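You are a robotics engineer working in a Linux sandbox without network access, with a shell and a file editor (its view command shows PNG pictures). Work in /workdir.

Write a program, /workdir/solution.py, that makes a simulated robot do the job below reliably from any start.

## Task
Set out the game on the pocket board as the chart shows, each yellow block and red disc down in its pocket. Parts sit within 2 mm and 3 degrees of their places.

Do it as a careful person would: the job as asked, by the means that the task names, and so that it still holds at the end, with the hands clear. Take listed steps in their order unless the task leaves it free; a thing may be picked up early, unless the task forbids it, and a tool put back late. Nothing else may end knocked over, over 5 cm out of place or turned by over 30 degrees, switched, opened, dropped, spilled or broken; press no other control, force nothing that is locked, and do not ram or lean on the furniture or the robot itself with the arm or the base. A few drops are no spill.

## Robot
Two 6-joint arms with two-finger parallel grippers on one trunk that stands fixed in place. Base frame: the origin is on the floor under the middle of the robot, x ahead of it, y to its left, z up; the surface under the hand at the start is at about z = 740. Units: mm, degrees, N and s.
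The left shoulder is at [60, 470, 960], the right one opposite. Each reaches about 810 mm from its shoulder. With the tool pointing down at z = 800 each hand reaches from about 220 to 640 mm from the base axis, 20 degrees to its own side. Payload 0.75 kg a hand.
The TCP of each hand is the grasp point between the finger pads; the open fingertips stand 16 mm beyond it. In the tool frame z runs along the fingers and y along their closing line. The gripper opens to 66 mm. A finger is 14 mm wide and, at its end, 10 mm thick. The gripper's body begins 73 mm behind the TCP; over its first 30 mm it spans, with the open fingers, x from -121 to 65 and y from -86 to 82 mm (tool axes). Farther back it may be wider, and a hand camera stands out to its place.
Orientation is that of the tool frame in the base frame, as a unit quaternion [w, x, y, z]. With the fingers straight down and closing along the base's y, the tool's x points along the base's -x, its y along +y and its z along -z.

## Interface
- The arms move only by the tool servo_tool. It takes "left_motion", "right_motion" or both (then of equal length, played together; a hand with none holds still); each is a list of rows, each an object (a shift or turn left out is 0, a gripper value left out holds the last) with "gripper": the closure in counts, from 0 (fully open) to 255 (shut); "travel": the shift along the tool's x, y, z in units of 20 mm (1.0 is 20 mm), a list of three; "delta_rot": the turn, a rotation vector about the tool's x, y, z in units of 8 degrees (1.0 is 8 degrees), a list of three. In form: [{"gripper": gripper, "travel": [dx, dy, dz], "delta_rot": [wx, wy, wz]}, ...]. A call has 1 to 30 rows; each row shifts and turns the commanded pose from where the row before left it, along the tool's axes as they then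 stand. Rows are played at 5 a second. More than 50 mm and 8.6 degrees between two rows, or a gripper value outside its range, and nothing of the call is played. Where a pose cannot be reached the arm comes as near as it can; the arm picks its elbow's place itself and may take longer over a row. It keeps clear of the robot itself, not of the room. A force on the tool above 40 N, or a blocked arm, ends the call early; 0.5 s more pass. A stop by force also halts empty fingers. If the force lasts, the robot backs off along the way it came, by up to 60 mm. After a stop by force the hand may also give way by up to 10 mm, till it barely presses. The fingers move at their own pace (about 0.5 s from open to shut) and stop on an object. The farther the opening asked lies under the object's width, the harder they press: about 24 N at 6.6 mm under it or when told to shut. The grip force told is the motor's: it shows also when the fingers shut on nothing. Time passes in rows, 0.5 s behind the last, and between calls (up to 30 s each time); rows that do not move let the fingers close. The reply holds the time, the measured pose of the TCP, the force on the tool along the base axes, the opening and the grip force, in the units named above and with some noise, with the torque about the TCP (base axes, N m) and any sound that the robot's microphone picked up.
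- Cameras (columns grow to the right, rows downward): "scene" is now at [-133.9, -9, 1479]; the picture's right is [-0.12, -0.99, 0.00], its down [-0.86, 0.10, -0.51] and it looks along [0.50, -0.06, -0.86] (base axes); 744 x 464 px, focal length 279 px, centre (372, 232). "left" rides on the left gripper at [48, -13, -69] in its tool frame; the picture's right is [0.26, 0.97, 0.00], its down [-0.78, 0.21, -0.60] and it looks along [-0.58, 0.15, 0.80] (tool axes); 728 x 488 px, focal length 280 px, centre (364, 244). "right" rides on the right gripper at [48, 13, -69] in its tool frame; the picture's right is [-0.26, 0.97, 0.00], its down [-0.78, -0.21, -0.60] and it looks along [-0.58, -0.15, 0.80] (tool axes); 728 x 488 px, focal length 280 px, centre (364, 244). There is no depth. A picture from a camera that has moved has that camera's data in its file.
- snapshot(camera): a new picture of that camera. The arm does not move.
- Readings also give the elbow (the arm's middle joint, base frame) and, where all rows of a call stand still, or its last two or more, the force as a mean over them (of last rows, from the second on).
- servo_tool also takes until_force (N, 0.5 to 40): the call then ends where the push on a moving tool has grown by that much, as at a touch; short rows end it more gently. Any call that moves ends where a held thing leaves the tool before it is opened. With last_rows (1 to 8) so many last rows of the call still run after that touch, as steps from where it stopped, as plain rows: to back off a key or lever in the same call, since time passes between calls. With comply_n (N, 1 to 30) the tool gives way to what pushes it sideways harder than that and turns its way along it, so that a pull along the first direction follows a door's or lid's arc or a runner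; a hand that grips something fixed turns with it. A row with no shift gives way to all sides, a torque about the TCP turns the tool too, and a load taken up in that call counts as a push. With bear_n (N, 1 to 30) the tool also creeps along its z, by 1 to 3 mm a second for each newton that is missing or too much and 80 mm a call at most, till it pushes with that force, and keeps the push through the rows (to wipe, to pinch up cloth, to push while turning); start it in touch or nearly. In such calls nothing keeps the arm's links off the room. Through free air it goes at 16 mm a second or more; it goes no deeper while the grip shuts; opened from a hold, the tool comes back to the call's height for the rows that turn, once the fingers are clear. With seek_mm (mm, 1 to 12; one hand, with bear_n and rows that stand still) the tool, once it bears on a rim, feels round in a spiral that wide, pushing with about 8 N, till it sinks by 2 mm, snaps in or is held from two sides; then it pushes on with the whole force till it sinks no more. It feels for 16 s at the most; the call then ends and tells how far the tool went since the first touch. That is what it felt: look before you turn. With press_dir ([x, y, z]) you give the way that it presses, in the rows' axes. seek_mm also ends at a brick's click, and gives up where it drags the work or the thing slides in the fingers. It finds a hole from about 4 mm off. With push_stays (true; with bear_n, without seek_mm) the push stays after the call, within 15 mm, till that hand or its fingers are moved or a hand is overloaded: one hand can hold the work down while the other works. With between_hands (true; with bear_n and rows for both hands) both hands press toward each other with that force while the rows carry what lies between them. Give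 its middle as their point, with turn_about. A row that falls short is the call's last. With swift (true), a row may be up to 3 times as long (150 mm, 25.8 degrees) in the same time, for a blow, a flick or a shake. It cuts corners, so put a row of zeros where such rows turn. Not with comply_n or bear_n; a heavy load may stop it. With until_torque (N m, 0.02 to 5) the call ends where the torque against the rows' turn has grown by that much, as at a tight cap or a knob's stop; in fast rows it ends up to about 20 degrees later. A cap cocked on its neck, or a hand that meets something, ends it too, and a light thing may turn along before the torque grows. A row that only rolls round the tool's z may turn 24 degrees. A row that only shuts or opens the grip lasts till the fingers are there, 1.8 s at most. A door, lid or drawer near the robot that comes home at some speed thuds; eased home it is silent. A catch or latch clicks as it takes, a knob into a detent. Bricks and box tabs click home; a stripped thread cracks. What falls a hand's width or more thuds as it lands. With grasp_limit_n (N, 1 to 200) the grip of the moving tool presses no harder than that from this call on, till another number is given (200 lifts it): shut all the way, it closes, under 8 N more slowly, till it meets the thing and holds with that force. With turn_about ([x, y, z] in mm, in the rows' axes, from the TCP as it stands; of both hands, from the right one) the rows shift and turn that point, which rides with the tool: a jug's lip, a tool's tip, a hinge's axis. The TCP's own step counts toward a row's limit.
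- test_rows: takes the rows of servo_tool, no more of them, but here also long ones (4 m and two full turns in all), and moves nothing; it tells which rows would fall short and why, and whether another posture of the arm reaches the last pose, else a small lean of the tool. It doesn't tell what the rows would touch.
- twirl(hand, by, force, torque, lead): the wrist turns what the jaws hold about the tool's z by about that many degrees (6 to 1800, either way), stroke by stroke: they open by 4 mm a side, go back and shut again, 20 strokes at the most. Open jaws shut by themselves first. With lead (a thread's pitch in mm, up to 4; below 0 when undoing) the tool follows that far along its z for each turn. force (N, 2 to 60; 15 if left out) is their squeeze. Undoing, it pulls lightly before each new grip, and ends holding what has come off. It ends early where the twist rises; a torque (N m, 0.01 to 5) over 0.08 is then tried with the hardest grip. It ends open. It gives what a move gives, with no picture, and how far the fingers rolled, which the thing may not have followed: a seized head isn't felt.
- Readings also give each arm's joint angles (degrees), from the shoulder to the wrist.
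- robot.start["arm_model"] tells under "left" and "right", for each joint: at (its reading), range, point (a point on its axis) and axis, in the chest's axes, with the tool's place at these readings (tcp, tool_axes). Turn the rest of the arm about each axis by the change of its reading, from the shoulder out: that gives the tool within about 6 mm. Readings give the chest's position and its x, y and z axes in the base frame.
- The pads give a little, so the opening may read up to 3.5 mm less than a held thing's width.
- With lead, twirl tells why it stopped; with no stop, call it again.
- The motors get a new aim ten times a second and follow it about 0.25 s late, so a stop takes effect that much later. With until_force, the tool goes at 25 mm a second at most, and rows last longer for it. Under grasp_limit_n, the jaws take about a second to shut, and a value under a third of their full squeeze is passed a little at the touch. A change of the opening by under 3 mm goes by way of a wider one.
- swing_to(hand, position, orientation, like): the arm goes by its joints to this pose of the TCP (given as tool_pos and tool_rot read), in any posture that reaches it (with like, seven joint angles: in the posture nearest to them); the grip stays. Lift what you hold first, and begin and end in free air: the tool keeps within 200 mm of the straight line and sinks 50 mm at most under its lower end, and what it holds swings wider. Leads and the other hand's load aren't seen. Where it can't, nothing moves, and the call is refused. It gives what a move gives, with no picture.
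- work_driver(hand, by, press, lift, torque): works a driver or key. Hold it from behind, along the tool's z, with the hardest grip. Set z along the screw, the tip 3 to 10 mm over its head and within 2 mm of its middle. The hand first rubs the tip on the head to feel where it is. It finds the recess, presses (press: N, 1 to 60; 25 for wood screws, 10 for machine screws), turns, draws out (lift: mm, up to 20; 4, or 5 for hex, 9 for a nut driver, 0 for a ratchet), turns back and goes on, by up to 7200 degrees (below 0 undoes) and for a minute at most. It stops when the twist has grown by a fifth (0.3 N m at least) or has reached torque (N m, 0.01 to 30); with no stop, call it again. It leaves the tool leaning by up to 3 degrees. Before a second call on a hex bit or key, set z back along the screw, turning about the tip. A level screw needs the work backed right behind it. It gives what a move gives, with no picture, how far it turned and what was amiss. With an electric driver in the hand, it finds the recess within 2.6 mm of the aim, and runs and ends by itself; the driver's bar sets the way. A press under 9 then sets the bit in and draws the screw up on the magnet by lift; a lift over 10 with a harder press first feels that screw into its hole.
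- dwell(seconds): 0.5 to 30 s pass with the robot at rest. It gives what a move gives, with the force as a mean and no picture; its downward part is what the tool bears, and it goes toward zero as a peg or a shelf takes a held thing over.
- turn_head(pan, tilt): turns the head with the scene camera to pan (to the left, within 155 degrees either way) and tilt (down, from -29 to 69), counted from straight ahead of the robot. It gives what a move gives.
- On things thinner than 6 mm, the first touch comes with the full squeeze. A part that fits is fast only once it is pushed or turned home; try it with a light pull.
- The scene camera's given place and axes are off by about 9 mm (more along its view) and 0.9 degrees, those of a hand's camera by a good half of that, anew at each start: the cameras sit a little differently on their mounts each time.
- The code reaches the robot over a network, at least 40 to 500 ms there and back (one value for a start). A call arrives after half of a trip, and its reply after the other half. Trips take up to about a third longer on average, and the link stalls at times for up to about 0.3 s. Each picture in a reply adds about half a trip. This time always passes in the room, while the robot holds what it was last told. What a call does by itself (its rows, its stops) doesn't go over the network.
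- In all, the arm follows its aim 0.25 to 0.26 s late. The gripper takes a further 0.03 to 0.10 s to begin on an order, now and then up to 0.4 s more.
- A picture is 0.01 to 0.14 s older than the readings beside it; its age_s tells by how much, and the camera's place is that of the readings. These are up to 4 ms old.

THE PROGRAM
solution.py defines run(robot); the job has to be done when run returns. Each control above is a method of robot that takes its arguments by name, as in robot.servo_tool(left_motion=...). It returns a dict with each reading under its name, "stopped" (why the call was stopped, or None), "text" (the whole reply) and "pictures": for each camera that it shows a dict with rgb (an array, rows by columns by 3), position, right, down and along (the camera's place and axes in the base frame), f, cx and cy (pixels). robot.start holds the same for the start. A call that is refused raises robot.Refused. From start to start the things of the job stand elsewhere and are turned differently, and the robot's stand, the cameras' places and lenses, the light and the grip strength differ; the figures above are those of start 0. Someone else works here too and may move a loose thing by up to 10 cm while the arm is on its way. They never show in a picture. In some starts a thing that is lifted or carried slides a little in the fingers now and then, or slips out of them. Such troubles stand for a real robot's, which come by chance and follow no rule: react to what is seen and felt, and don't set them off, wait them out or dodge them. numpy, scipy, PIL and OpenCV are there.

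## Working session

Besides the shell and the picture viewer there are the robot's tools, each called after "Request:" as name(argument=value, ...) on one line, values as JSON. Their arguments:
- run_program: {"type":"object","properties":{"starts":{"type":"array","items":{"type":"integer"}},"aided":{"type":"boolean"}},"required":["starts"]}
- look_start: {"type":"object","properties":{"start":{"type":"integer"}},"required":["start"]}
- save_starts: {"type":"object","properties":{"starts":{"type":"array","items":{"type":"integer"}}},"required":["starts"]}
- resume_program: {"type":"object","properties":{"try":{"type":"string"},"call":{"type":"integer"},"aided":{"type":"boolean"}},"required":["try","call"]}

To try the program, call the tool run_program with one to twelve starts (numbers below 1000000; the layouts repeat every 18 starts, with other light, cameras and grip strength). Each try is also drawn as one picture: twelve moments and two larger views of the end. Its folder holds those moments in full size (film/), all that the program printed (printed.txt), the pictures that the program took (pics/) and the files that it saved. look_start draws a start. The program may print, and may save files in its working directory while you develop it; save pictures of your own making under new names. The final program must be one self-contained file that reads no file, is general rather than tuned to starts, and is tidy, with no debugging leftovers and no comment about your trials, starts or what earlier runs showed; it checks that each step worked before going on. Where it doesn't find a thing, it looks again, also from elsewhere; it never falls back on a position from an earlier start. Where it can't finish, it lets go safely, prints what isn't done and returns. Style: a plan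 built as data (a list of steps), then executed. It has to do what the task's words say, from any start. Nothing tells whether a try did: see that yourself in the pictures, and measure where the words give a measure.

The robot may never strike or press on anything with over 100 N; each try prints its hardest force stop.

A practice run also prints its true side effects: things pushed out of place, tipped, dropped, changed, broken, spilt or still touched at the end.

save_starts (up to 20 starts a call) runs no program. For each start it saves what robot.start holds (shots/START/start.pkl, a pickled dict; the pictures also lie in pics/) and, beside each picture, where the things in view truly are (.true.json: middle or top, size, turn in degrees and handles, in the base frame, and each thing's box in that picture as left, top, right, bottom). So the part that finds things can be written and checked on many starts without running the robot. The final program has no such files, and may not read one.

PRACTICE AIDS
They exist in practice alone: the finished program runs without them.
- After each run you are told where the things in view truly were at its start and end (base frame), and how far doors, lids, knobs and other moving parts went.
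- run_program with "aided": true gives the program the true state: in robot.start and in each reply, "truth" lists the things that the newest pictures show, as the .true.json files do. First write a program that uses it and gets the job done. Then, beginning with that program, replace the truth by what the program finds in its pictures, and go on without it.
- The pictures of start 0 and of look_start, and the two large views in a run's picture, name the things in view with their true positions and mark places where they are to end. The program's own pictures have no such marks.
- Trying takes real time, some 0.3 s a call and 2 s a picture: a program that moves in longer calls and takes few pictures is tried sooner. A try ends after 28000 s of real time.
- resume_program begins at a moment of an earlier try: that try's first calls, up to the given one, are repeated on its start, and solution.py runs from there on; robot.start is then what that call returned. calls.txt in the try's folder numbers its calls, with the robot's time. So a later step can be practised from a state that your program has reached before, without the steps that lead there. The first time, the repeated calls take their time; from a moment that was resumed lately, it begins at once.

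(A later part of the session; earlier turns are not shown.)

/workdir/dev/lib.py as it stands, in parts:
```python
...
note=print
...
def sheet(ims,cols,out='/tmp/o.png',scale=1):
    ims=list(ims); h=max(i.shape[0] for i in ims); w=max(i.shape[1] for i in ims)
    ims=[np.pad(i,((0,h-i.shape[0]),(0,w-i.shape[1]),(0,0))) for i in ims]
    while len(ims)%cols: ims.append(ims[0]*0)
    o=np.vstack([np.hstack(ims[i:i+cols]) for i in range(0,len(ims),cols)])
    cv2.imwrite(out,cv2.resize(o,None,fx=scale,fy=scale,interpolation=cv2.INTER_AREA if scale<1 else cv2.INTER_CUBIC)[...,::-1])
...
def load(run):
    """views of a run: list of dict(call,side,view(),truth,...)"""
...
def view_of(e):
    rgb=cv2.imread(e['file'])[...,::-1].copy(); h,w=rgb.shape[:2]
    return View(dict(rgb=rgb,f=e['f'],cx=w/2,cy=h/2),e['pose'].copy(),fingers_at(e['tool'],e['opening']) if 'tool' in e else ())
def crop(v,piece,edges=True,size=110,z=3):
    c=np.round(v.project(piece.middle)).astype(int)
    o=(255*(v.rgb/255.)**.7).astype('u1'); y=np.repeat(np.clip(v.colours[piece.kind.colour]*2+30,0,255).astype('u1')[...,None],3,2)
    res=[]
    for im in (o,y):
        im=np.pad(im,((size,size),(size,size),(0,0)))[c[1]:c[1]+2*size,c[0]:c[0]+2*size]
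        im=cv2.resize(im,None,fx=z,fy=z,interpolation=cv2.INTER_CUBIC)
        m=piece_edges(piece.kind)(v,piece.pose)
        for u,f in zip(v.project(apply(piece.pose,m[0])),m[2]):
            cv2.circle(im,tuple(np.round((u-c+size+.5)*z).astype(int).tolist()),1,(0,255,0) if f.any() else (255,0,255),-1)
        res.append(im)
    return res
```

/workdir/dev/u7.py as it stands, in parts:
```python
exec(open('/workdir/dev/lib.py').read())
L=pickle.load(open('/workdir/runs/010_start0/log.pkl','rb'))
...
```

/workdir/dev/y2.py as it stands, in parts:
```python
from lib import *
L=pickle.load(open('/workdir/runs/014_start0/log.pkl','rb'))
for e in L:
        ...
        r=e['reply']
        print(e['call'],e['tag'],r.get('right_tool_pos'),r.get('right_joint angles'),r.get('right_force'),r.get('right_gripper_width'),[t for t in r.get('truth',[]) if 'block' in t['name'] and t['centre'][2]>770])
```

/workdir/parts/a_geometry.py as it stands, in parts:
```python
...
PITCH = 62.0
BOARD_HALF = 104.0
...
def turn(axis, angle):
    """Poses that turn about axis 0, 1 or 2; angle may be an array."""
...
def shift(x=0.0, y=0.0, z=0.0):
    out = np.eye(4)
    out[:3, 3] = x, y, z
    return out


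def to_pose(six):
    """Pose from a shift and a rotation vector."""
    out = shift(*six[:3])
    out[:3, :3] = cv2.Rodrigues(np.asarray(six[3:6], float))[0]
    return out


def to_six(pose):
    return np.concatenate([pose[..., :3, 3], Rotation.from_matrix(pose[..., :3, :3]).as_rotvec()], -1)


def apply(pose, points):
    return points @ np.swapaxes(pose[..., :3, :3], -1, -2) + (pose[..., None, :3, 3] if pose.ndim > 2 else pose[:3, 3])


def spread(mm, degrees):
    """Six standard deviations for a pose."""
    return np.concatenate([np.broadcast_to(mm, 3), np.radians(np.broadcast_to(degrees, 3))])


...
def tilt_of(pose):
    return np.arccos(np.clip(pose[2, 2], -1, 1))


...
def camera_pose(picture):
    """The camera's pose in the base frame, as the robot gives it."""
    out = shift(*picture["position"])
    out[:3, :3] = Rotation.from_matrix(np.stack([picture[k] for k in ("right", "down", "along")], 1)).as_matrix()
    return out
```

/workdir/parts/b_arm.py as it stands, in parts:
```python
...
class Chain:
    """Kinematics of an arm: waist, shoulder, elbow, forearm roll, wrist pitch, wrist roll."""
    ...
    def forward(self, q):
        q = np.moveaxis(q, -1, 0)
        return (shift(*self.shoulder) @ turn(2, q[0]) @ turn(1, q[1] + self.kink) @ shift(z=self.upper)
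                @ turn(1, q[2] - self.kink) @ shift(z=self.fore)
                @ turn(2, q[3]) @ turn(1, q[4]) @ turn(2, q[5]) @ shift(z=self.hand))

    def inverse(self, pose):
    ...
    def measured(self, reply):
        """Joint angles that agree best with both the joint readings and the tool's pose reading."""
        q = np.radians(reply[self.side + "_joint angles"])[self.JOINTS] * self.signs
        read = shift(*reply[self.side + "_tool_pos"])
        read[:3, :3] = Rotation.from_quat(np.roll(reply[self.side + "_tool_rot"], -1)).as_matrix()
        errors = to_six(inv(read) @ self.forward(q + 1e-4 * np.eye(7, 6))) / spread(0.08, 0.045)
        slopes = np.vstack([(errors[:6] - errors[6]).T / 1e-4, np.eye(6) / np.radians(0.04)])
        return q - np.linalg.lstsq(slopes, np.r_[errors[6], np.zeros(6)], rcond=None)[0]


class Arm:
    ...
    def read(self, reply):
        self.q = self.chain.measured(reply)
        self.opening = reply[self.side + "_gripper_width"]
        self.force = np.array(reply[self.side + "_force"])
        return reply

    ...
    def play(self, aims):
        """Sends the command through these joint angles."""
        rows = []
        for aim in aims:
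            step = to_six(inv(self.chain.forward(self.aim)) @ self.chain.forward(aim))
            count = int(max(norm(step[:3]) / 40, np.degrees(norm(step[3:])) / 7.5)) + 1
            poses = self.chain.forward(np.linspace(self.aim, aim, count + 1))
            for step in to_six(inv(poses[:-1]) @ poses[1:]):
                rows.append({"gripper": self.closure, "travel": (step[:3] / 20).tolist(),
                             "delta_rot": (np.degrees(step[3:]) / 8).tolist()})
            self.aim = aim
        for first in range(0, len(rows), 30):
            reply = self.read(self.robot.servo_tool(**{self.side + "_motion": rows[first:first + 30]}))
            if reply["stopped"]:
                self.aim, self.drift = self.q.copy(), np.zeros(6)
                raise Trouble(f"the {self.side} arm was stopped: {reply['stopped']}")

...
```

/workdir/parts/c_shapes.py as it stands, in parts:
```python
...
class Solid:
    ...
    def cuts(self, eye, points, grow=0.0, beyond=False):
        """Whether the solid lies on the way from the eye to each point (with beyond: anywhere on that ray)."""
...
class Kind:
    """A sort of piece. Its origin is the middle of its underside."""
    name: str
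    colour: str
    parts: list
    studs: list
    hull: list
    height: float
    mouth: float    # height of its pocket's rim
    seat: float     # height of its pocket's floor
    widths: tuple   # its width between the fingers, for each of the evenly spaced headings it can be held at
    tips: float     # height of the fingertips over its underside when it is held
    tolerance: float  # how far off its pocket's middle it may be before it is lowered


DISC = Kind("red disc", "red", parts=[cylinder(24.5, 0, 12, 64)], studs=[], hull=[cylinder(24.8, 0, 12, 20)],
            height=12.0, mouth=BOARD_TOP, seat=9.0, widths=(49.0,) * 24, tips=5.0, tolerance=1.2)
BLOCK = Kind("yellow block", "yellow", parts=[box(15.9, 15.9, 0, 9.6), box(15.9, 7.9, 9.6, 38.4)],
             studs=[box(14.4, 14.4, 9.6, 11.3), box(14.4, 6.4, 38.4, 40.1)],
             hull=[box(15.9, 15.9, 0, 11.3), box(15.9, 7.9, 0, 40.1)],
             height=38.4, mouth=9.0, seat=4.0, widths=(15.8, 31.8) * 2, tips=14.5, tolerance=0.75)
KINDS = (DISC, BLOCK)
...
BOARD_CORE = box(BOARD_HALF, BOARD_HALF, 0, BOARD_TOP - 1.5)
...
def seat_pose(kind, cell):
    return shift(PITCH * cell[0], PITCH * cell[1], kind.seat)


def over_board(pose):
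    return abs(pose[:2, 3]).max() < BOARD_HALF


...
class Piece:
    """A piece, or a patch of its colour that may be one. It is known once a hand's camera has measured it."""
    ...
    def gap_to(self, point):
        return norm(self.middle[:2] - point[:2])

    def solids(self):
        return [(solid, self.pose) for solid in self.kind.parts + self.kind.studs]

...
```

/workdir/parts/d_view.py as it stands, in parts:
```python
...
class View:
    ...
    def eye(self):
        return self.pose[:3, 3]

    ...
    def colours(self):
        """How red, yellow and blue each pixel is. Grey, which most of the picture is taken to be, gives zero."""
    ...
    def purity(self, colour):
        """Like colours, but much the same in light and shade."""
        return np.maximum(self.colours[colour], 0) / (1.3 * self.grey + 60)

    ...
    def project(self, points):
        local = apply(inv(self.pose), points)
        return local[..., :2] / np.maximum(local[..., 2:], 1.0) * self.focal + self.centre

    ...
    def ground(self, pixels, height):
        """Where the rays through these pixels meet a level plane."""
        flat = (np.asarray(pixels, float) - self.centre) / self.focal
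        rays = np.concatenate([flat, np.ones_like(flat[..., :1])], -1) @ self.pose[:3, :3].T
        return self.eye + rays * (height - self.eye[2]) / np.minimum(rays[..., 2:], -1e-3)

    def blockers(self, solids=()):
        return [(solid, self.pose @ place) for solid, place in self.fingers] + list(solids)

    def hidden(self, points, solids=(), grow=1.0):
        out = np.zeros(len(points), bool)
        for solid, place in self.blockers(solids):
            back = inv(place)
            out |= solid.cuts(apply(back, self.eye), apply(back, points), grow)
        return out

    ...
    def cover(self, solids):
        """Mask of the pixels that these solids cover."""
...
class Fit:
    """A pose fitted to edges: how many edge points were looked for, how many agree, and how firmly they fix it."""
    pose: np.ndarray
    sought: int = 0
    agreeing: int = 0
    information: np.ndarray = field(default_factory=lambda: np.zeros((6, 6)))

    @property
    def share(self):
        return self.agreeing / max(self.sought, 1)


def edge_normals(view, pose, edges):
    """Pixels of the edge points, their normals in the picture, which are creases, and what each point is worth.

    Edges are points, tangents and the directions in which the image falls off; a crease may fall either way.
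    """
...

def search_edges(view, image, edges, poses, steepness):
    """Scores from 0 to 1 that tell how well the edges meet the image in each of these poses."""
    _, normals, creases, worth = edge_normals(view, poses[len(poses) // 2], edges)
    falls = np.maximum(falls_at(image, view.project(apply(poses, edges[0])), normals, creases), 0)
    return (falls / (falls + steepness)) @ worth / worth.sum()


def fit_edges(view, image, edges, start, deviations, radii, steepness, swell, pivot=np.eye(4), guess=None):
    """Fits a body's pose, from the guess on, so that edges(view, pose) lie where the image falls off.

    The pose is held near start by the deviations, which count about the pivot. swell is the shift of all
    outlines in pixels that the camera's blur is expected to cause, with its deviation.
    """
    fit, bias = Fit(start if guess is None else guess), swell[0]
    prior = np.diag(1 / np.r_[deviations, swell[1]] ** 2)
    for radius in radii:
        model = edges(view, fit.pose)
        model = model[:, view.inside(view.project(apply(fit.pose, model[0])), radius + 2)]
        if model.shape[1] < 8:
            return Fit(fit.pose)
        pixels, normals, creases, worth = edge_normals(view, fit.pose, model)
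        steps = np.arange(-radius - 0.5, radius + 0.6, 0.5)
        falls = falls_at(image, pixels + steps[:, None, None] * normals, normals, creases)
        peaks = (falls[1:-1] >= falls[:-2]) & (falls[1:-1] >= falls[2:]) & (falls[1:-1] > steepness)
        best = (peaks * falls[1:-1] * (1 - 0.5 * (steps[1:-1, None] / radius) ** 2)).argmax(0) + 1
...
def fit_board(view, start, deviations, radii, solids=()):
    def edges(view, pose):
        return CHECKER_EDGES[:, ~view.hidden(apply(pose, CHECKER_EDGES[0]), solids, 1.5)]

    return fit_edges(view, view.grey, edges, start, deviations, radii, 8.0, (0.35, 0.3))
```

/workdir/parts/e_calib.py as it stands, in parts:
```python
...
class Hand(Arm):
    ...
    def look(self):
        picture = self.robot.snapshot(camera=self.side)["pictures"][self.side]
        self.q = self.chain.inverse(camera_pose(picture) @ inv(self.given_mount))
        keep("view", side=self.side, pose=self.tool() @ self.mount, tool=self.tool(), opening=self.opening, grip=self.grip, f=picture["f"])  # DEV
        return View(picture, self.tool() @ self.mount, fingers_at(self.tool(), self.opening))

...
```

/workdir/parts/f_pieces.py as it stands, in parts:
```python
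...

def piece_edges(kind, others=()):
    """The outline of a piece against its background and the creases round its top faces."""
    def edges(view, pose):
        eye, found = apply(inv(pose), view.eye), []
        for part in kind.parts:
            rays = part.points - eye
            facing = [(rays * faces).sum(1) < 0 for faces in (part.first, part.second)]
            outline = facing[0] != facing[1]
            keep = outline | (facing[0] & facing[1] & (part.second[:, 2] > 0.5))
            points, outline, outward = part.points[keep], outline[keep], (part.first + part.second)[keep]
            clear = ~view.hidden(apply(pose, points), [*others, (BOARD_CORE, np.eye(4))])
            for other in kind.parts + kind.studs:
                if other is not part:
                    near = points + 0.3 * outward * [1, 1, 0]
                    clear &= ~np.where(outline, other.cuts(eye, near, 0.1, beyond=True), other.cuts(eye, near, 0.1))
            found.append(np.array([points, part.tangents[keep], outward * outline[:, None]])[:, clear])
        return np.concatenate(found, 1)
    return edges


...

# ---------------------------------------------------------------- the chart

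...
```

View /tmp/o.png

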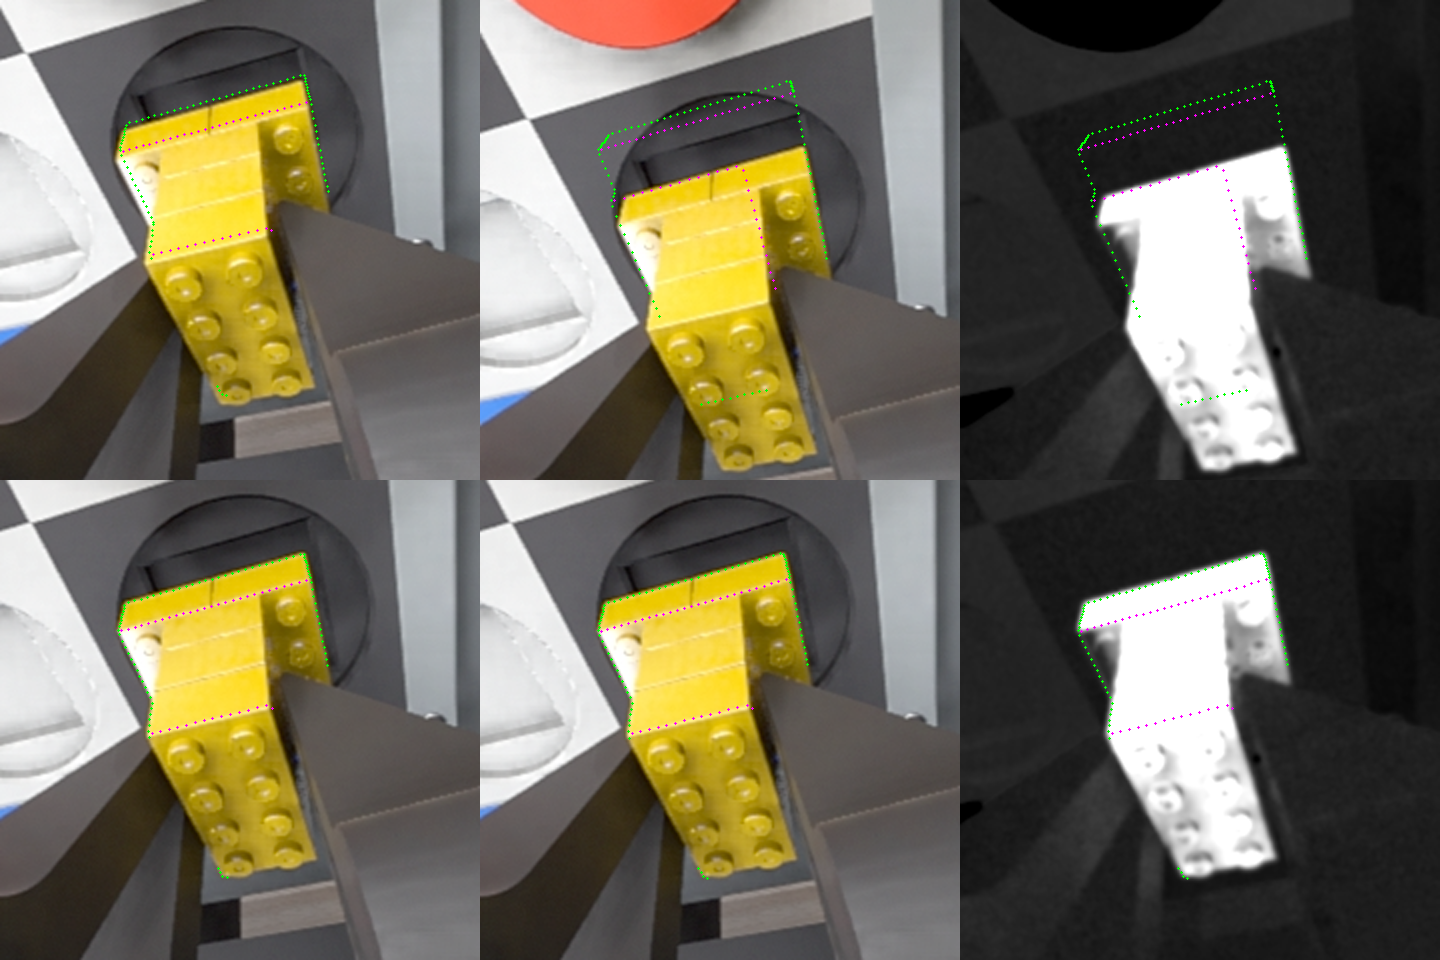

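```bash
cd /workdir/dev; cat > y3.py <<'E'
from lib import *
L=pickle.load(open('/workdir/runs/014_start0/log.pkl','rb'))
V={e['call']:e for e in load('014')}
S=L[0]['reply']; 
ch={s:Chain(S,s) for s in('left','right')}
last=None;out=[]
for e in L:
    if e['tag']=='servo_tool': last=e['reply']
    if e['tag']=='view' and e['side']!='scene':
        s=e['side']; j=json.load(open(V[e['call']]['file'].replace('.png','.json')))
        cam=camera_pose(j)
        raw=shift(*last[s+'_tool_pos']); raw[:3,:3]=Rotation.from_quat(np.roll(last[s+'_tool_rot'],-1)).as_matrix()
        q=ch[s].measured(last); F=ch[s].forward(q)
        out.append((e['call'],s,to_six(inv(raw)@cam)/spread(1,1),to_six(inv(raw)@F)/spread(1,1),raw[:3,3]))
for s in ('left','right'):
    m=np.median([o[2] for o in out if o[1]==s],0)
    print(s,m)
    for o in out:
        if o[1]==s and (o[0]<200 or 980<o[0]<1050 or 740<o[0]<790): print(o[0],o[2]-m,o[3],o[4])
print(j)
E
python3 y3.py
```

```text
left [ 47.76 -13.35 -69.21 -31.19 -23.99  72.46]
11 [ 0.37 -0.12  0.03 -0.06 -0.01 -0.03] [-0.    0.01  0.02  0.01 -0.01  0.01] [303.6 -61.4 926.5]
14 [-0.53  1.58  0.24  0.12 -0.12  0.02] [-0.03  0.01 -0.03  0.    0.01  0.03] [328.5 -19.  879.5]
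16 [ 0.62  1.44  0.37 -0.02 -0.07 -0.02] [ 0.02 -0.04 -0.01 -0.02  0.    0.01] [380.5 -40.4 887. ]
19 [-0.48  0.26  0.48  0.09  0.02 -0.02] [-0.   -0.03 -0.01  0.02  0.03  0.02] [406.4 -21.1 863.6]
21 [ 0.14 -0.12  0.1   0.19  0.05  0.09] [-0.01 -0.   -0.04  0.06  0.06  0.02] [333.    9.7 852.3]
24 [-0.2   2.01 -0.08  0.14 -0.06  0.09] [0.01 0.   0.01 0.04 0.01 0.04] [299.8 -34.3 879.5]
52 [ 0.66  0.09 -0.31 -0.04  0.11 -0.07] [-0.04 -0.04 -0.04 -0.01  0.09 -0.  ] [384.9  47.3 861.1]
54 [ 0.66 -0.01 -0.05 -0.14  0.13 -0.2 ] [-0.02 -0.02 -0.03 -0.04  0.05  0.01] [497.2 104.2 846.8]
56 [ 0.73 -0.23 -0.08 -0.05 -0.01  0.01] [-0.    0.    0.02  0.01  0.    0.01] [309.4 117.  844.2]
58 [ 0.94  0.21 -0.19 -0.1  -0.01 -0.02] [ 0.03  0.02 -0.03 -0.04  0.    0.01] [379.2 164.8 859.7]
106 [ 0.45 -0.   -0.28 -0.    0.03 -0.02] [-0.02 -0.   -0.03  0.    0.07  0.  ] [460.2 109.8 829.2]
115 [ 0.59 -0.18 -0.36  0.03  0.03  0.08] [-0.02  0.01  0.02  0.    0.02  0.05] [334.3 -95.3 794.9]
129 [ 0.57 -0.05 -0.11 -0.05 -0.03  0.01] [ 0.03  0.    0.01  0.01 -0.05  0.01] [310.3 -74.8 830.7]
132 [ 0.85 -0.1  -0.03 -0.05  0.01 -0.01] [-0.02  0.03  0.    0.    0.02  0.04] [293.7 122.3 827.8]
141 [-0.75  0.17  0.32  0.1  -0.07  0.01] [ 0.01  0.01  0.01  0.05 -0.05  0.04] [263.4 -39.4 796.8]
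148 [-0.84  0.69  0.04  0.16 -0.06  0.05] [-0.01  0.1   0.02  0.11  0.    0.07] [260.6 -38.9 797. ]
165 [-0.62  0.18  0.41 -0.02  0.03 -0.06] [-0.01  0.01  0.04 -0.02 -0.04 -0.02] [261.7 -40.3 797.3]
175 [-0.94  0.15 -0.11 -0.    0.01 -0.09] [-0.   -0.01  0.01 -0.02  0.01 -0.02] [273.6 -27.  838.3]
744 [ 0.93  0.   -0.3  -0.02  0.04  0.01] [-0.02 -0.   -0.01  0.01  0.06  0.03] [379.8  53.4 828.4]
753 [-0.14 -0.37 -0.04  0.05 -0.02  0.05] [ 0.04  0.   -0.04  0.02 -0.02  0.05] [393.4 -34.9 801.8]
767 [-0.27 -0.1   0.34  0.07 -0.03 -0.01] [-0.02  0.04  0.01  0.04  0.01  0.06] [391.2  -7.6 841.5]
770 [-0.72 -0.06  0.09  0.08  0.1   0.06] [ 0.02  0.   -0.   -0.02  0.05  0.04] [383.2 169.7 832.4]
778 [-0.15  0.03  0.05  0.02 -0.01  0.01] [ 0.01 -0.01 -0.01  0.04 -0.04  0.04] [328.6 -38.3 801.4]
788 [-0.16 -0.13  0.16  0.    0.02 -0.05] [ 0.03  0.01 -0.01  0.02 -0.02  0.02] [327.8 -22.8 843.3]
right [ 47.18  12.49 -68.71 -25.69 -33.37 100.81]
28 [ 0.03 -0.6   0.02 -0.02 -0.01  0.04] [ 0.03 -0.03 -0.03 -0.01  0.03 -0.01] [ 335.6 -107.4  935.4]
31 [ 0.4   1.08  0.12  0.04  0.07 -0.02] [ 0.01 -0.01  0.   -0.01 -0.   -0.01] [ 267.  -137.2  874.9]
33 [ 1.61  0.45 -0.85  0.1  -0.12 -0.04] [-0.06  0.1   0.07  0.09  0.07 -0.02] [ 433.3 -129.1  849.1]
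35 [ 1.7  -0.71  0.41  0.04 -0.13  0.05] [ 0.    0.01 -0.    0.01  0.02  0.01] [ 297.8 -179.5  868.4]
38 [-0.18 -0.3   0.21 -0.01  0.05  0.03] [-0.04 -0.01 -0.03  0.    0.08 -0.02] [ 245.2 -127.5  868.8]
40 [0.43 1.28 0.19 0.01 0.01 0.02] [ 0.01  0.   -0.03 -0.   -0.02 -0.  ] [ 298.3 -155.   882.7]
42 [1.36 1.33 0.1  0.08 0.   0.02] [ 0.01 -0.02 -0.01  0.02  0.02  0.  ] [ 439.7 -329.2  853. ]
44 [ 1.25  1.1  -0.16  0.05  0.08 -0.11] [ 0.04 -0.    0.05  0.01  0.02 -0.05] [ 250.9 -335.3  836.7]
46 [ 0.63  0.99  0.27  0.01  0.06 -0.03] [ 0.    0.01  0.04  0.02  0.06 -0.03] [ 311.  -231.4  853.2]
48 [ 0.47  1.59 -0.01  0.14  0.03  0.08] [-0.05 -0.    0.01  0.04  0.08 -0.02] [ 472.1 -115.7  852.3]
62 [ 0.56 -0.85  0.02 -0.07 -0.06  0.01] [ 0.02  0.01 -0.03 -0.02 -0.01 -0.03] [ 384.9 -249.4  828.9]
71 [ 1.01 -0.9   0.14 -0.01 -0.09 -0.01] [ 0.04 -0.   -0.03  0.04  0.01 -0.03] [391.  -96.6 792.8]
80 [ 0.63 -1.29  0.21 -0.01  0.01  0.05] [ 0.   -0.03 -0.03 -0.04  0.08 -0.01] [ 384.9 -109.6  833.3]
83 [ 1.61  0.5  -0.15  0.05 -0.07 -0.1 ] [-0.05  0.   -0.02  0.05 -0.02 -0.02] [ 241.3 -303.2  828. ]
92 [ 1.53 -0.9   0.23 -0.09 -0.06 -0.05] [ 0.04 -0.02  0.   -0.03 -0.03 -0.02] [ 327.8 -158.4  791.9]
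102 [ 1.45 -0.61 -0.21  0.07 -0.12 -0.07] [-0.01  0.04 -0.01  0.05  0.04 -0.  ] [ 332.1 -168.4  834.3]
179 [-0.   -0.54  0.37 -0.1  -0.01 -0.01] [ 0.07 -0.05 -0.05 -0.03 -0.01 -0.06] [ 448.6 -331.1  828. ]
188 [ 0.   -0.25  0.12 -0.07  0.09  0.06] [ 0.03 -0.    0.   -0.08  0.04  0.  ] [ 392.7 -160.8  796.6]
983 [ 1.75  0.38 -0.01  0.12 -0.04  0.  ] [-0.01  0.   -0.    0.01  0.05 -0.  ] [ 264.  -159.6  795.7]
989 [ 2.    0.42 -0.14  0.1  -0.08 -0.07] [-0.01  0.03 -0.01  0.05  0.   -0.05] [ 262.8 -159.6  796.2]
1001 [ 1.86 -0.05 -0.08  0.    0.05 -0.07] [ 0.01 -0.02  0.   -0.03 -0.01 -0.03] [ 262.8 -159.3  794.4]
1008 [ 1.84  0.46 -0.09  0.05 -0.04 -0.03] [ 0.01  0.03 -0.03  0.    0.02 -0.03] [ 262.7 -157.8  793.4]
1015 [ 2.1   0.65  0.21  0.04 -0.02 -0.03] [ 0.01 -0.02  0.04  0.01  0.03 -0.04] [ 262.7 -158.4  794.3]
1022 [ 1.67  0.62  0.47  0.21  0.06 -0.03] [ 0.01 -0.02  0.02 -0.03  0.06 -0.05] [ 262.3 -159.7  793.3]
1029 [ 2.01  0.53  0.31 -0.03 -0.03 -0.12] [ 0.03 -0.02  0.02  0.02 -0.03 -0.06] [ 262.5 -158.2  793.9]
1044 [ 1.96  0.01 -0.12  0.04  0.04  0.04] [ 0.01 -0.05 -0.   -0.11  0.03  0.01] [ 275.6 -158.   842.3]
1047 [ 0.98 -0.57  0.09  0.1  -0.09  0.02] [-0.02  0.05 -0.03  0.06  0.07  0.02] [ 310.1 -232.   829.2]
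{'position': [219.4, -133.6, 923.5], 'right': [-0.4846, 0.8744, 0.025], 'down': [0.7005, 0.3708, 0.6099], 'along': [0.524, 0.313, -0.7921], 'f': 279.7, 'cx': 364.0, 'cy': 244.0, 'age_s': 0.107}
```

```bash
cd /workdir/dev; cat >> y3.py <<'E'
print('----')
rows={'left':[],'right':[]}
for e in L:
    if e['tag']=='servo_tool': last=e['reply']
    if e['tag']=='view' and e['side']!='scene':
        s=e['side']; j=json.load(open(V[e['call']]['file'].replace('.png','.json')))
        rows[s].append((ch[s].forward(ch[s].measured(last)),camera_pose(j)))
for s in rows:
    F,C=map(np.array,zip(*rows[s]))
    A=np.concatenate([F[:,:3,:3],np.tile(np.eye(3),(len(F),1,1))],2).reshape(-1,6); b=(C[:,:3,3]-F[:,:3,3]).ravel()
    x=np.linalg.lstsq(A,b,rcond=None)[0]; r=(b-A@x).reshape(-1,3)
    print(s,x,r.std(0),abs(r).max(0))
    rv=Rotation.from_matrix((inv(F)@C)[:,:3,:3]); d=np.degrees((rv.mean().inv()*rv).as_rotvec()); print(d.std(0),abs(d).max(0))
E
python3 y3.py | sed -n '/----/,$p'
```

```text
----
left [ 47.82 -12.63 -69.47  -0.95  -0.44  -0.19] [0.12 0.11 0.14] [0.23 0.25 0.26]
[0.05 0.06 0.04] [0.1  0.18 0.14]
right [ 47.83  12.68 -69.42   1.09  -0.3   -0.85] [0.16 0.14 0.18] [0.48 0.42 0.54]
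[0.04 0.05 0.04] [0.11 0.12 0.13]
```

```bash
cd /workdir; python3 - <<'E'
import re
p='parts/e_calib.py'; s=open(p).read()
s=s.replace('''        self.q = self.chain.inverse(camera_pose(picture) @ inv(self.given_mount))
''','')
open(p,'w').write(s)
p='parts/d_view.py'; s=open(p).read()
a=s.index('def search_edges'); b=s.index('def fit_edges')
s=s[:a]+s[b:]
open(p,'w').write(s)
p='parts/f_pieces.py'; s=open(p).read()
a=s.index('def piece_edges'); b=s.index('# ---------------------------------------------------------------- the chart')
new='''class Finder:
    """Fits pieces of one kind to a view, in which other pieces may stand in the way."""

    def __init__(self, view, kind, others):
        self.view, self.kind, self.others = view, kind, others
        self.shown = np.clip(view.purity(kind.colour) * 14 - 0.8, -0.8, 1).astype(np.float32)
        alike = view.cover([(solid, place) for solid, place in others if solid in kind.parts + kind.studs])
        self.evidence = np.where(self.shown > 0, self.shown * (1 - cv2.dilate(alike, np.ones((3, 3), np.uint8))),
                                 self.shown * np.where(view.cover(view.blockers(others)), 0.15, 1)).astype(np.float32)

    def edges(self, pose):
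        """The outline of the piece against its background and the creases round its top faces."""
        view, kind = self.view, self.kind
        eye, found = apply(inv(pose), view.eye), []
        for part in kind.parts:
            rays = part.points - eye
            facing = [(rays * faces).sum(1) < 0 for faces in (part.first, part.second)]
            outline = facing[0] != facing[1]
            wanted = outline | (facing[0] & facing[1] & (part.second[:, 2] > 0.5))
            points, outline, outward = part.points[wanted], outline[wanted], (part.first + part.second)[wanted]
            clear = ~view.hidden(apply(pose, points), [*self.others, (BOARD_CORE, np.eye(4))])
            for other in kind.parts + kind.studs:
                if other is not part:
                    near = points + 0.3 * outward * [1, 1, 0]
                    clear &= ~np.where(outline, other.cuts(eye, near, 0.1, beyond=True), other.cuts(eye, near, 0.1))
            found.append(np.array([points, part.tangents[wanted], outward * outline[:, None]])[:, clear])
        return np.concatenate(found, 1)

    def outline(self, pose):
        edges = self.edges(pose)
        return edges[:, edges[2].any(1)]

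    def pixel(self, pose):
        """How many mm a pixel spans at the piece."""
        return norm(Piece(self.kind, pose).middle - self.view.eye) / self.view.focal

    def slide(self, pose, span):
        """Slides the piece level, by span at most, till it covers the most evidence. Gives that sum and the pose."""
        piece = Piece(self.kind, pose)
        mask = self.view.cover(piece.solids())
        x, y, w, h = cv2.boundingRect(mask)
        if not w:
            return 0.0, pose
        pad = int(span / self.pixel(pose)) + 1
        window = np.pad(self.evidence, pad)[y:y + h + 2 * pad, x:x + w + 2 * pad]
        sums = cv2.matchTemplate(window, mask[y:y + h, x:x + w].astype(np.float32), cv2.TM_CCORR)
        _, best, _, at = cv2.minMaxLoc(sums)
        middle = self.view.ground(self.view.project(piece.middle) + at - pad, piece.middle[2])
        return best, shift(*(middle - piece.middle)) @ pose

    def settle(self, start, pivot, deviations, guess=None):
        """Fits the piece, first to the patch of its colour and then to the finer edges, and rates the fit."""
        view, pixel = self.view, self.pixel(start)
        radii = np.round(np.array([5, 4, 3, 2, 1.2]) / pixel).clip(2)
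        rough = fit_edges(view, self.shown, self.outline, start, deviations, radii, 0.08, (0.5, 0.2), pivot, guess)
        fit = fit_edges(view, view.colours[self.kind.colour], self.edges, start, deviations, (2, 1.5, 1.5), 2.5,
                        self.kind.swell, pivot, rough.pose)
        mask = view.cover(Piece(self.kind, fit.pose).solids())
        inner, near, far = (cv2.dilate(mask, np.ones((size, size), np.uint8)) > 0 for size in (1, 5, 5 + int(8 / pixel)))
        flaws = np.maximum(-self.evidence[inner], 0).sum() + np.maximum(self.evidence[far & ~near], 0).sum()
        fit.match = 1 - flaws / max(np.maximum(self.evidence[inner], 0).sum(), 1)
        return fit

    def held(self, tool, grip):
        """Fits the piece between the fingers, where it can slide and swivel."""
        pivot, deviations = inv(grip) @ shift(3, 0, 10), spread((3, 1, 2), (0.7, 4, 0.7))
        best = self.settle(tool @ grip, pivot, deviations)
        for swivel, x, z in product(np.radians([0, -12, 12, -25, 25]), (0, -6, 6), (0, 6)):
            if best.merit > 1.7:
                break
            start = tool @ grip @ pivot @ shift(x, 0, z) @ turn(1, swivel) @ inv(pivot)
            best = max(best, self.settle(start, pivot, deviations * [2, 1, 2, 1, 2, 1]), key=lambda fit: fit.merit)
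        return best

    def resting(self, near, stance):
        """Fits a piece that rests in this stance near a point."""
        kind, yaws = self.kind, np.radians(np.arange(0, 360, 12)) if self.kind is BLOCK else [0]
        for span in (30, 8):
            place = shift(*near[:2])
            place[2, 3] = kind.mouth - 1 if over_board(place) else 0
            matches = sorted((self.slide(place @ turn(2, yaw) @ stance, span) for yaw in yaws), key=lambda match: -match[0])
            near = Piece(kind, matches[0][1]).middle
        starts = [matches[0][1]]
        starts += [pose for _, pose in matches if abs(pose[:3, 0] @ starts[0][:3, 0] * pose[:3, 2] @ starts[0][:3, 2]) < 0.5][:1]
        loose_yaw = 8 if kind is BLOCK else 0.01
        deviations = spread((4, 4, 0.8), (0.5, 0.5, loose_yaw))
        if abs(near[:2]).max() < BOARD_HALF + 30:
            deviations = spread((4, 4, 2.5), (5, 5, loose_yaw))
        if abs(near[:2]).max() < BOARD_HALF and tilt_of(stance) == 0:
            starts += [seat_pose(kind, np.round(near[:2] / PITCH)) @ turn(2, yaw) for yaw in (0, np.pi / 2)[:len(yaws)]]
        pivot = shift(z=kind.height / 2) @ inv(stance @ shift(*(inv(stance)[:3, 3])))
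        return max((self.settle(start, pivot, deviations) for start in starts), key=lambda fit: fit.merit)

    def locate(self, near):
        """Measures the piece that lies near this point. Gives None if there is none."""
        best = Fit(np.eye(4))
        for stance in self.kind.stances:
            if best.merit < 1.7:
                best = max(best, self.resting(near, stance), key=lambda fit: fit.merit)
        note("locate", self.kind.colour, to_six(best.pose) / spread(1, 1), "d %.0f sought %d share %.2f match %.2f" % (self.pixel(best.pose) * 280, best.sought, best.share, best.match))  # DEV
        return Piece(self.kind, best.pose, known=True) if best.agreeing > 30 and best.merit > 1.2 else None


'''
s=s[:a]+new+s[b:]
open(p,'w').write(s)
p='parts/d_view.py'; s=open(p).read()
s=s.replace('''    """A pose fitted to edges: how many edge points were looked for, how many agree, and how firmly they fix it."""''','''    """A pose fitted to edges: how many edge points were looked for, how many agree, and how firmly they fix it.

    For a piece, match tells how well it covers the patch of its colour: 1 if exactly.
    """''')
s=s.replace('''np.zeros((6, 6)))

    @property
    def share(self):
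        return self.agreeing / max(self.sought, 1)
''','''np.zeros((6, 6)))
    match: float = 0.0

    @property
    def share(self):
        return self.agreeing / max(self.sought, 1)

    @property
    def merit(self):
        return self.share + self.match
''')
s=s.replace('so that edges(view, pose) lie','so that edges(pose) lie').replace('model = edges(view, fit.pose)','model = edges(fit.pose)').replace('''    def edges(view, pose):
        return CHECKER''','''    def edges(pose):
        return CHECKER''')
open(p,'w').write(s)
p='parts/c_shapes.py'; s=open(p).read()
s=s.replace('''    tolerance: float  # how far off its pocket's middle it may be before it is lowered
''','''    tolerance: float  # how far off its pocket's middle it may be before it is lowered
    swell: tuple    # by how many pixels its outline looks too large, and the deviation of that
    stances: list   # the poses in which it can rest on a level surface
''')
s=s.replace('tips=5.0, tolerance=1.2)','''tips=5.0, tolerance=1.2,
            swell=(0.15, 0.1), stances=[np.eye(4)])''')
s=s.replace('tips=14.5, tolerance=0.75)','''tips=14.5, tolerance=0.75,
             swell=(-0.1, 0.1), stances=[np.eye(4), shift(0, 19, 15.9) @ turn(0, np.pi / 2) @ turn(2, np.pi / 2),
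                                         shift(0, 19, 17.9) @ turn(0, np.radians(105.5)), shift(z=40.1) @ turn(0, np.pi)])''')
open(p,'w').write(s)
p='dev/lib.py'; s=open(p).read()
s=s.replace('piece_edges(piece.kind)(v,piece.pose)','Finder(v,piece.kind,[]).edges(piece.pose)')
s+='''
def truths(e,board):
    out=[]
    for t in e['truth'] or []:
        k=BLOCK if t['name']=='glued block' else DISC if t['name']=='thick disc' else None
        if k:
            c=np.array(t['centre'])-[*board,740]
            p=Piece(k,shift(*c)@turn(2,np.radians(t['yaw']))@shift(z=-k.height/2),True); p.tilt=t['tilt']; out.append(p)
    return out
'''
open(p,'w').write(s)
E
cd dev; cat > y4.py <<'E'
from lib import *
import lib,time; lib.note=lambda *a:None
V=load('014'); B=(327,-100)
E=[e for e in V if e['side']!='scene' and e['opening']<50 and any(p.middle[2]>30 for p in truths(e,B))]
print(len(E)); rng=np.random.default_rng(0)
for k,e in enumerate(E):
    if k>6 and k%3: continue
    v=view_of(e); T=truths(e,B); t=max(T,key=lambda p:p.middle[2]-99*(p.gap_to(e['tool'][:3,3])>30)); others=[s for p in T if p is not t and p.tilt<5 for s in p.solids()]
    b=fit_board(v,np.eye(4),spread(1.5,.4),(5,3,2,2),others+Piece(t.kind,e['tool']@e['grip']).solids()); v.pose=inv(b.pose)@v.pose
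    tool=inv(b.pose)@e['tool']
    t0=time.time(); F=Finder(v,t.kind,others); f=F.held(tool,e['grip']); P=Piece(t.kind,f.pose)
    g=shift(3,0,10)@to_pose(rng.normal(size=6)*spread((4,.5,3),(.3,12,.3)))@shift(-3,0,-10)@inv(tool)@f.pose
    t1=time.time(); f2=F.held(tool,g)
    print(e['call'],t.kind.colour[0],P.middle-t.middle,'tilt %d %.1f'%(t.tilt,np.degrees(tilt_of(f.pose))),'%.2f %.2f'%(f.share,f.match),'%.1fs'%(t1-t0),'| pert',to_six(inv(f.pose)@f2.pose)/spread(1,1),'%.2f %.1fs'%(f2.merit,time.time()-t1))
E
python3 y4.py
```

```text
96
71 r [ 0.59  0.15 -0.78] tilt 0 0.8 0.93 0.94 0.2s | pert [ 0.02  0.02 -0.03  0.1   0.02 -0.13] 1.86 0.1s
92 r [ 0.51  0.54 -0.71] tilt 1 0.5 0.92 0.93 0.2s | pert [-0.04 -0.04 -0.05 -0.26  0.3   0.06] 1.87 0.1s
115 r [ 0.36 -0.25  0.02] tilt 0 1.0 0.77 1.00 0.1s | pert [ 0.02 -0.   -0.02  0.04 -0.03  0.19] 1.77 0.5s
141 r [ 0.62  0.21 -0.48] tilt 1 0.3 0.85 0.94 0.1s | pert [-0.02 -0.    0.01 -0.2   0.11 -0.05] 1.80 0.1s
148 r [ 0.02  0.45 -0.15] tilt 1 1.0 0.89 0.94 0.1s | pert [-0.    0.01  0.02  0.08 -0.04  0.04] 1.82 0.1s
165 r [0.12 0.18 0.06] tilt 1 1.6 0.92 0.94 0.1s | pert [-0.03  0.    0.03  0.03  0.05 -0.1 ] 1.86 0.1s
188 y [ 0.4  -0.14  0.38] tilt 0 0.5 0.84 0.98 0.1s | pert [-0.04 -0.01  0.09 -0.08 -0.03 -0.03] 1.81 0.2s
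224 y [-5.65  0.15 -0.15] tilt 22 0.3 0.83 0.93 0.1s | pert [-1.27 -0.02  1.85  0.27 23.02  0.03] 1.85 0.4s
261 y [-6.39  0.26 -1.01] tilt 22 0.3 0.83 0.93 0.1s | pert [ 0.    0.02 -0.03  0.04 -0.    0.01] 1.77 0.3s
282 y [-6.19  0.17 -1.  ] tilt 22 0.4 0.83 0.93 0.1s | pert [ 0.   -0.02 -0.05 -0.01 -0.01  0.04] 1.75 0.2s
308 y [-5.83  0.01  0.06] tilt 22 0.6 0.83 0.93 0.1s | pert [-0.01  0.03 -0.18  0.1   0.01  0.03] 1.75 0.2s
329 y [-6.38  0.01 -0.88] tilt 23 0.2 0.83 0.93 0.1s | pert [-0.    0.03 -0.36  0.35 -0.   -0.03] 1.77 0.4s
380 y [-6.21  0.14  0.15] tilt 23 0.7 0.84 0.93 0.1s | pert [ 0.01  0.07 -0.31  0.56  0.   -0.03] 1.78 0.3s
406 y [-5.97  0.46  1.29] tilt 23 0.3 0.80 0.93 0.2s | pert [ 0.   -0.01 -0.05 -0.02  0.02  0.01] 1.72 0.4s
437 y [-6.45  0.45  1.88] tilt 23 0.3 0.78 0.92 0.1s | pert [ 0.   -0.16  1.06 -0.63 -0.01 -0.07] 1.70 0.2s
463 y [-6.43  0.57  1.76] tilt 24 0.0 0.77 0.93 0.3s | pert [ 0.02  0.01 -0.08 -0.   -0.04 -0.04] 1.72 1.0s
484 y [-6.19  0.79  0.78] tilt 24 0.3 0.78 0.93 0.3s | pert [-1.24  0.03  0.43  0.67 22.79  0.07] 1.76 0.4s
505 y [-6.63  0.05 -0.05] tilt 23 0.8 0.81 0.93 0.1s | pert [-0.01  0.14 -0.88  0.83 -0.01 -0.06] 1.74 0.1s
551 y [-5.94  0.43  1.55] tilt 23 0.3 0.78 0.93 0.2s | pert [ 0.    0.03 -0.15 -0.02 -0.    0.07] 1.72 1.1s
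602 y [-5.98  0.51  0.96] tilt 23 0.5 0.81 0.93 0.1s | pert [ 0.   -0.01  0.04 -0.02 -0.01 -0.02] 1.75 0.7s
623 y [-6.49  0.4   0.4 ] tilt 22 0.8 0.83 0.93 0.1s | pert [ 0.01  0.06 -0.24  0.19 -0.01  0.02] 1.76 0.1s
649 y [-6.08 -0.09  0.44] tilt 23 0.5 0.83 0.93 0.1s | pert [-0.    0.05 -0.23  0.34  0.02 -0.06] 1.78 0.3s
670 y [-6.44 -0.02 -0.03] tilt 23 0.7 0.83 0.93 0.1s | pert [-1.3   0.06  1.44  0.3  23.12  0.25] 1.88 0.4s
710 y [0.59 0.22 0.38] tilt 1 0.4 0.81 0.98 0.1s | pert [-0.03  0.    0.06 -0.   -0.02  0.01] 1.79 0.6s
801 y [ 0.42 -0.36 -0.01] tilt 1 0.4 0.91 0.94 0.1s | pert [ 0.01  0.02  0.75  0.02 -2.03 -0.14] 1.78 0.2s
838 y [0.33 0.01 0.56] tilt 15 13.1 0.76 0.95 1.3s | pert [ 0.03  0.08 -0.44  0.4   0.95  0.14] 1.75 0.1s
880 y [ 0.14 -0.22  1.14] tilt 15 12.6 0.81 0.95 1.2s | pert [-0.11  0.13 -0.46  0.26  2.17  0.29] 1.89 0.1s
989 y [ 0.24 -0.18 -0.13] tilt 0 1.4 0.83 0.94 0.1s | pert [-0.06  0.02 -0.18  0.02 -0.07  0.1 ] 1.81 0.1s
1015 y [ 0.52 -0.25  1.13] tilt 1 0.6 0.97 0.93 0.1s | pert [-0.05  0.02 -0.05 -0.03  0.01 -0.03] 1.89 0.4s
1056 y [-0.7  -0.16 -0.79] tilt 1 1.3 0.84 0.93 0.1s | pert [ 0.01  0.06  0.08 -0.31 -1.17  0.65] 1.71 1.2s
1089 y [-0.5   0.77 -2.34] tilt 23 23.7 0.85 0.98 1.4s | pert [ 0.11 -0.04 -0.3   0.1   0.13 -0.12] 1.82 0.1s
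1117 y [ 0.15  0.29 -1.22] tilt 23 20.3 0.77 0.98 1.3s | pert [-0.37  0.01 -0.07  0.22  3.06  0.12] 1.85 1.3s
1138 y [ 5.85  0.92 -3.61] tilt 23 0.1 0.81 0.89 1.0s | pert [-0.01  0.   -0.11  0.1   0.01  0.01] 1.71 0.5s
1162 y [ 5.94 -0.37  0.24] tilt 23 0.0 0.82 0.90 1.1s | pert [-0.    0.04  0.09  0.26 -0.01 -0.03] 1.70 1.2s
1184 y [ 6.23  0.17 -0.35] tilt 23 0.0 0.82 0.89 0.1s | pert [-0.02  0.03  0.19  0.19  0.01  0.06] 1.70 0.3s
1212 y [ 0.6   0.45 -1.42] tilt 22 20.6 0.74 0.97 0.4s | pert [-0.09  0.04  0.11  0.15  0.26 -0.04] 1.76 0.1s
```

```bash
cd /workdir/dev; cat > y5.py <<'E'
from lib import *
import lib,time; lib.note=lambda *a:None
V=load('014'); B=(327,-100)
ims=[]
for e in V:
  if e['call'] in (188,224,1056,1138):
    v=view_of(e); T=truths(e,B); t=max(T,key=lambda p:p.middle[2]-99*(p.gap_to(e['tool'][:3,3])>30)); others=[s for p in T if p is not t and p.tilt<5 for s in p.solids()]
    b=fit_board(v,np.eye(4),spread(1.5,.4),(5,3,2,2),others+Piece(t.kind,e['tool']@e['grip']).solids()); v.pose=inv(b.pose)@v.pose
    tool=inv(b.pose)@e['tool']; F=Finder(v,t.kind,others); g=e['grip']; pivot=inv(g)@shift(3,0,10)
    print(e['call'],t.tilt); fits=[]
    for a in (-30,-23,-15,-8,0,8,15,23,30):
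        st=tool@g@shift(0,0,0)@inv(g)@shift(3,0,16)@turn(1,np.radians(a))@shift(-3,0,-16)@g
        f=F.settle(st,pivot,spread((5,1,4),(.7,8,.7)))
        print('  ',a,to_six(inv(tool@g)@f.pose)/spread(1,1),Piece(BLOCK,f.pose).middle-t.middle,f.sought,'%.2f %.3f'%(f.share,f.match)); fits.append(f)
    good=min(fits,key=lambda f:norm(Piece(BLOCK,f.pose).middle-t.middle)); bad=max([f for f in fits if norm(Piece(BLOCK,f.pose).middle-t.middle)>3],key=lambda f:f.merit)
    ims+=crop(v,Piece(BLOCK,good.pose),size=105,z=2)+crop(v,Piece(BLOCK,bad.pose),size=105,z=2)[:1]
sheet(ims,6,scale=.8)
E
python3 y5.py
```

```text
188 0
   -30 [  1.18  -0.3    0.24  -0.28 -22.74   0.5 ] [-5.12 -0.1  -2.37] 183 0.79 0.917
   -23 [  0.37  -0.35   2.11  -0.68 -22.52   0.38] [-5.87 -0.01 -0.48] 158 0.54 0.920
   -15 [-0.74 -0.31  1.64 -0.22 -0.17  0.51] [ 0.31 -0.09  0.55] 128 0.83 0.979
   -8 [-0.72 -0.31  1.61 -0.19 -0.18  0.48] [ 0.33 -0.1   0.52] 128 0.84 0.979
   0 [-0.72 -0.33  1.58 -0.18 -0.16  0.43] [ 0.34 -0.12  0.49] 128 0.82 0.978
   8 [-0.69 -0.33  1.57 -0.2  -0.17  0.46] [ 0.36 -0.11  0.48] 128 0.84 0.979
   15 [-1.17 -0.31  0.88 -0.08  5.74  0.41] [ 1.87 -0.13 -0.3 ] 126 0.64 0.970
   23 [-1.91 -0.32  0.01 -0.15 12.67  0.45] [ 3.42 -0.11 -1.53] 125 0.63 0.956
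   30 [-4.16 -0.27 -0.49 -0.03 24.79  0.53] [ 5.02 -0.08 -3.33] 129 0.57 0.918
224 22
   -30 [  5.85  -0.05   2.58  -0.1  -27.93  -0.2 ] [-8.75  0.13 -0.19] 146 0.29 0.652
   -23 [  2.27   0.03   0.87   0.34 -20.47  -0.1 ] [-10.05   0.07  -0.88] 147 0.31 0.630
   -15 [  1.75  -0.05   1.78  -0.37 -13.58  -0.02] [-8.37  0.2   0.72] 118 0.32 0.749
   -8 [-0.06 -0.09  0.53 -0.41  0.06 -0.07] [-5.65  0.18  0.01] 183 0.82 0.927
   0 [-0.07 -0.08  0.57 -0.39  0.03 -0.11] [-5.67  0.19  0.05] 124 0.76 0.927
   8 [-0.05  0.03  0.79  0.4   0.05 -0.11] [-5.65  0.02  0.27] 183 0.75 0.934
   15 [-1.33 -0.04  2.17  0.13 23.1   0.  ] [0.59 0.05 0.14] 129 0.88 0.980
   23 [-1.32 -0.05  2.2   0.11 23.08 -0.04] [0.6  0.04 0.17] 128 0.88 0.980
   30 [-1.32 -0.05  2.15  0.12 23.1  -0.  ] [0.6  0.04 0.13] 129 0.88 0.980
1056 1
   -30 [  4.7   -0.79  -4.94  -0.15 -23.07   1.18] [ 3.02  0.04 -8.6 ] 195 0.85 0.820
   -23 [  3.47  -0.79  -2.06  -0.49 -23.08   1.13] [ 4.24 -0.09 -5.71] 182 0.84 0.835
   -15 [ 2.38 -0.8  -2.31 -0.31 -2.02  1.03] [-1.53 -0.12 -4.47] 143 0.65 0.894
   -8 [ 0.73 -0.83  1.28 -0.77 -0.48  1.13] [-0.41 -0.28 -0.86] 138 0.78 0.933
   0 [ 0.6  -0.83  1.43 -0.54  0.61  0.62] [-0.65 -0.2  -0.71] 128 0.84 0.932
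   8 [ 0.64 -0.84  1.3  -0.52  0.68  0.71] [-0.71 -0.18 -0.84] 139 0.87 0.932
   15 [ 0.67 -0.84  1.25 -0.47  0.71  0.69] [-0.74 -0.17 -0.89] 139 0.86 0.932
   23 [-1.01 -0.87 -0.85 -0.56 16.55  0.74] [-4.29 -0.18 -3.8 ] 139 0.65 0.896
   30 [-2.09 -0.89 -0.61 -0.75 21.16  0.8 ] [-4.67 -0.24 -4.06] 144 0.61 0.882
1138 23
   -30 [  6.28  -0.95   1.96  -0.51 -25.61   0.04] [7.81 0.59 0.22] 141 0.28 0.670
   -23 [  2.03  -0.93   0.09  -0.24 -16.99  -0.24] [ 9.37  0.65 -0.6 ] 121 0.31 0.687
   -15 [  2.01  -0.94   0.04  -0.25 -16.85  -0.25] [ 9.34  0.65 -0.64] 121 0.30 0.689
   -8 [-0.07 -0.95 -1.02 -0.6   0.05 -0.18] [ 5.85  0.56 -0.88] 182 0.80 0.890
   0 [-0.08 -0.95 -1.1  -0.6   0.07 -0.21] [ 5.85  0.57 -0.96] 182 0.79 0.890
   8 [-0.22 -0.88 -0.76  0.18  6.76 -0.38] [ 3.75  0.76 -0.74] 142 0.56 0.902
   15 [-1.44 -0.68  0.42  0.09 22.97 -0.12] [-0.26  0.54 -0.95] 127 0.87 0.980
   23 [-1.44 -0.67  0.42  0.05 22.98 -0.1 ] [-0.26  0.52 -0.95] 127 0.88 0.980
   30 [-1.45 -0.66  0.45  0.07 22.96 -0.11] [-0.26  0.51 -0.92] 127 0.87 0.979
```

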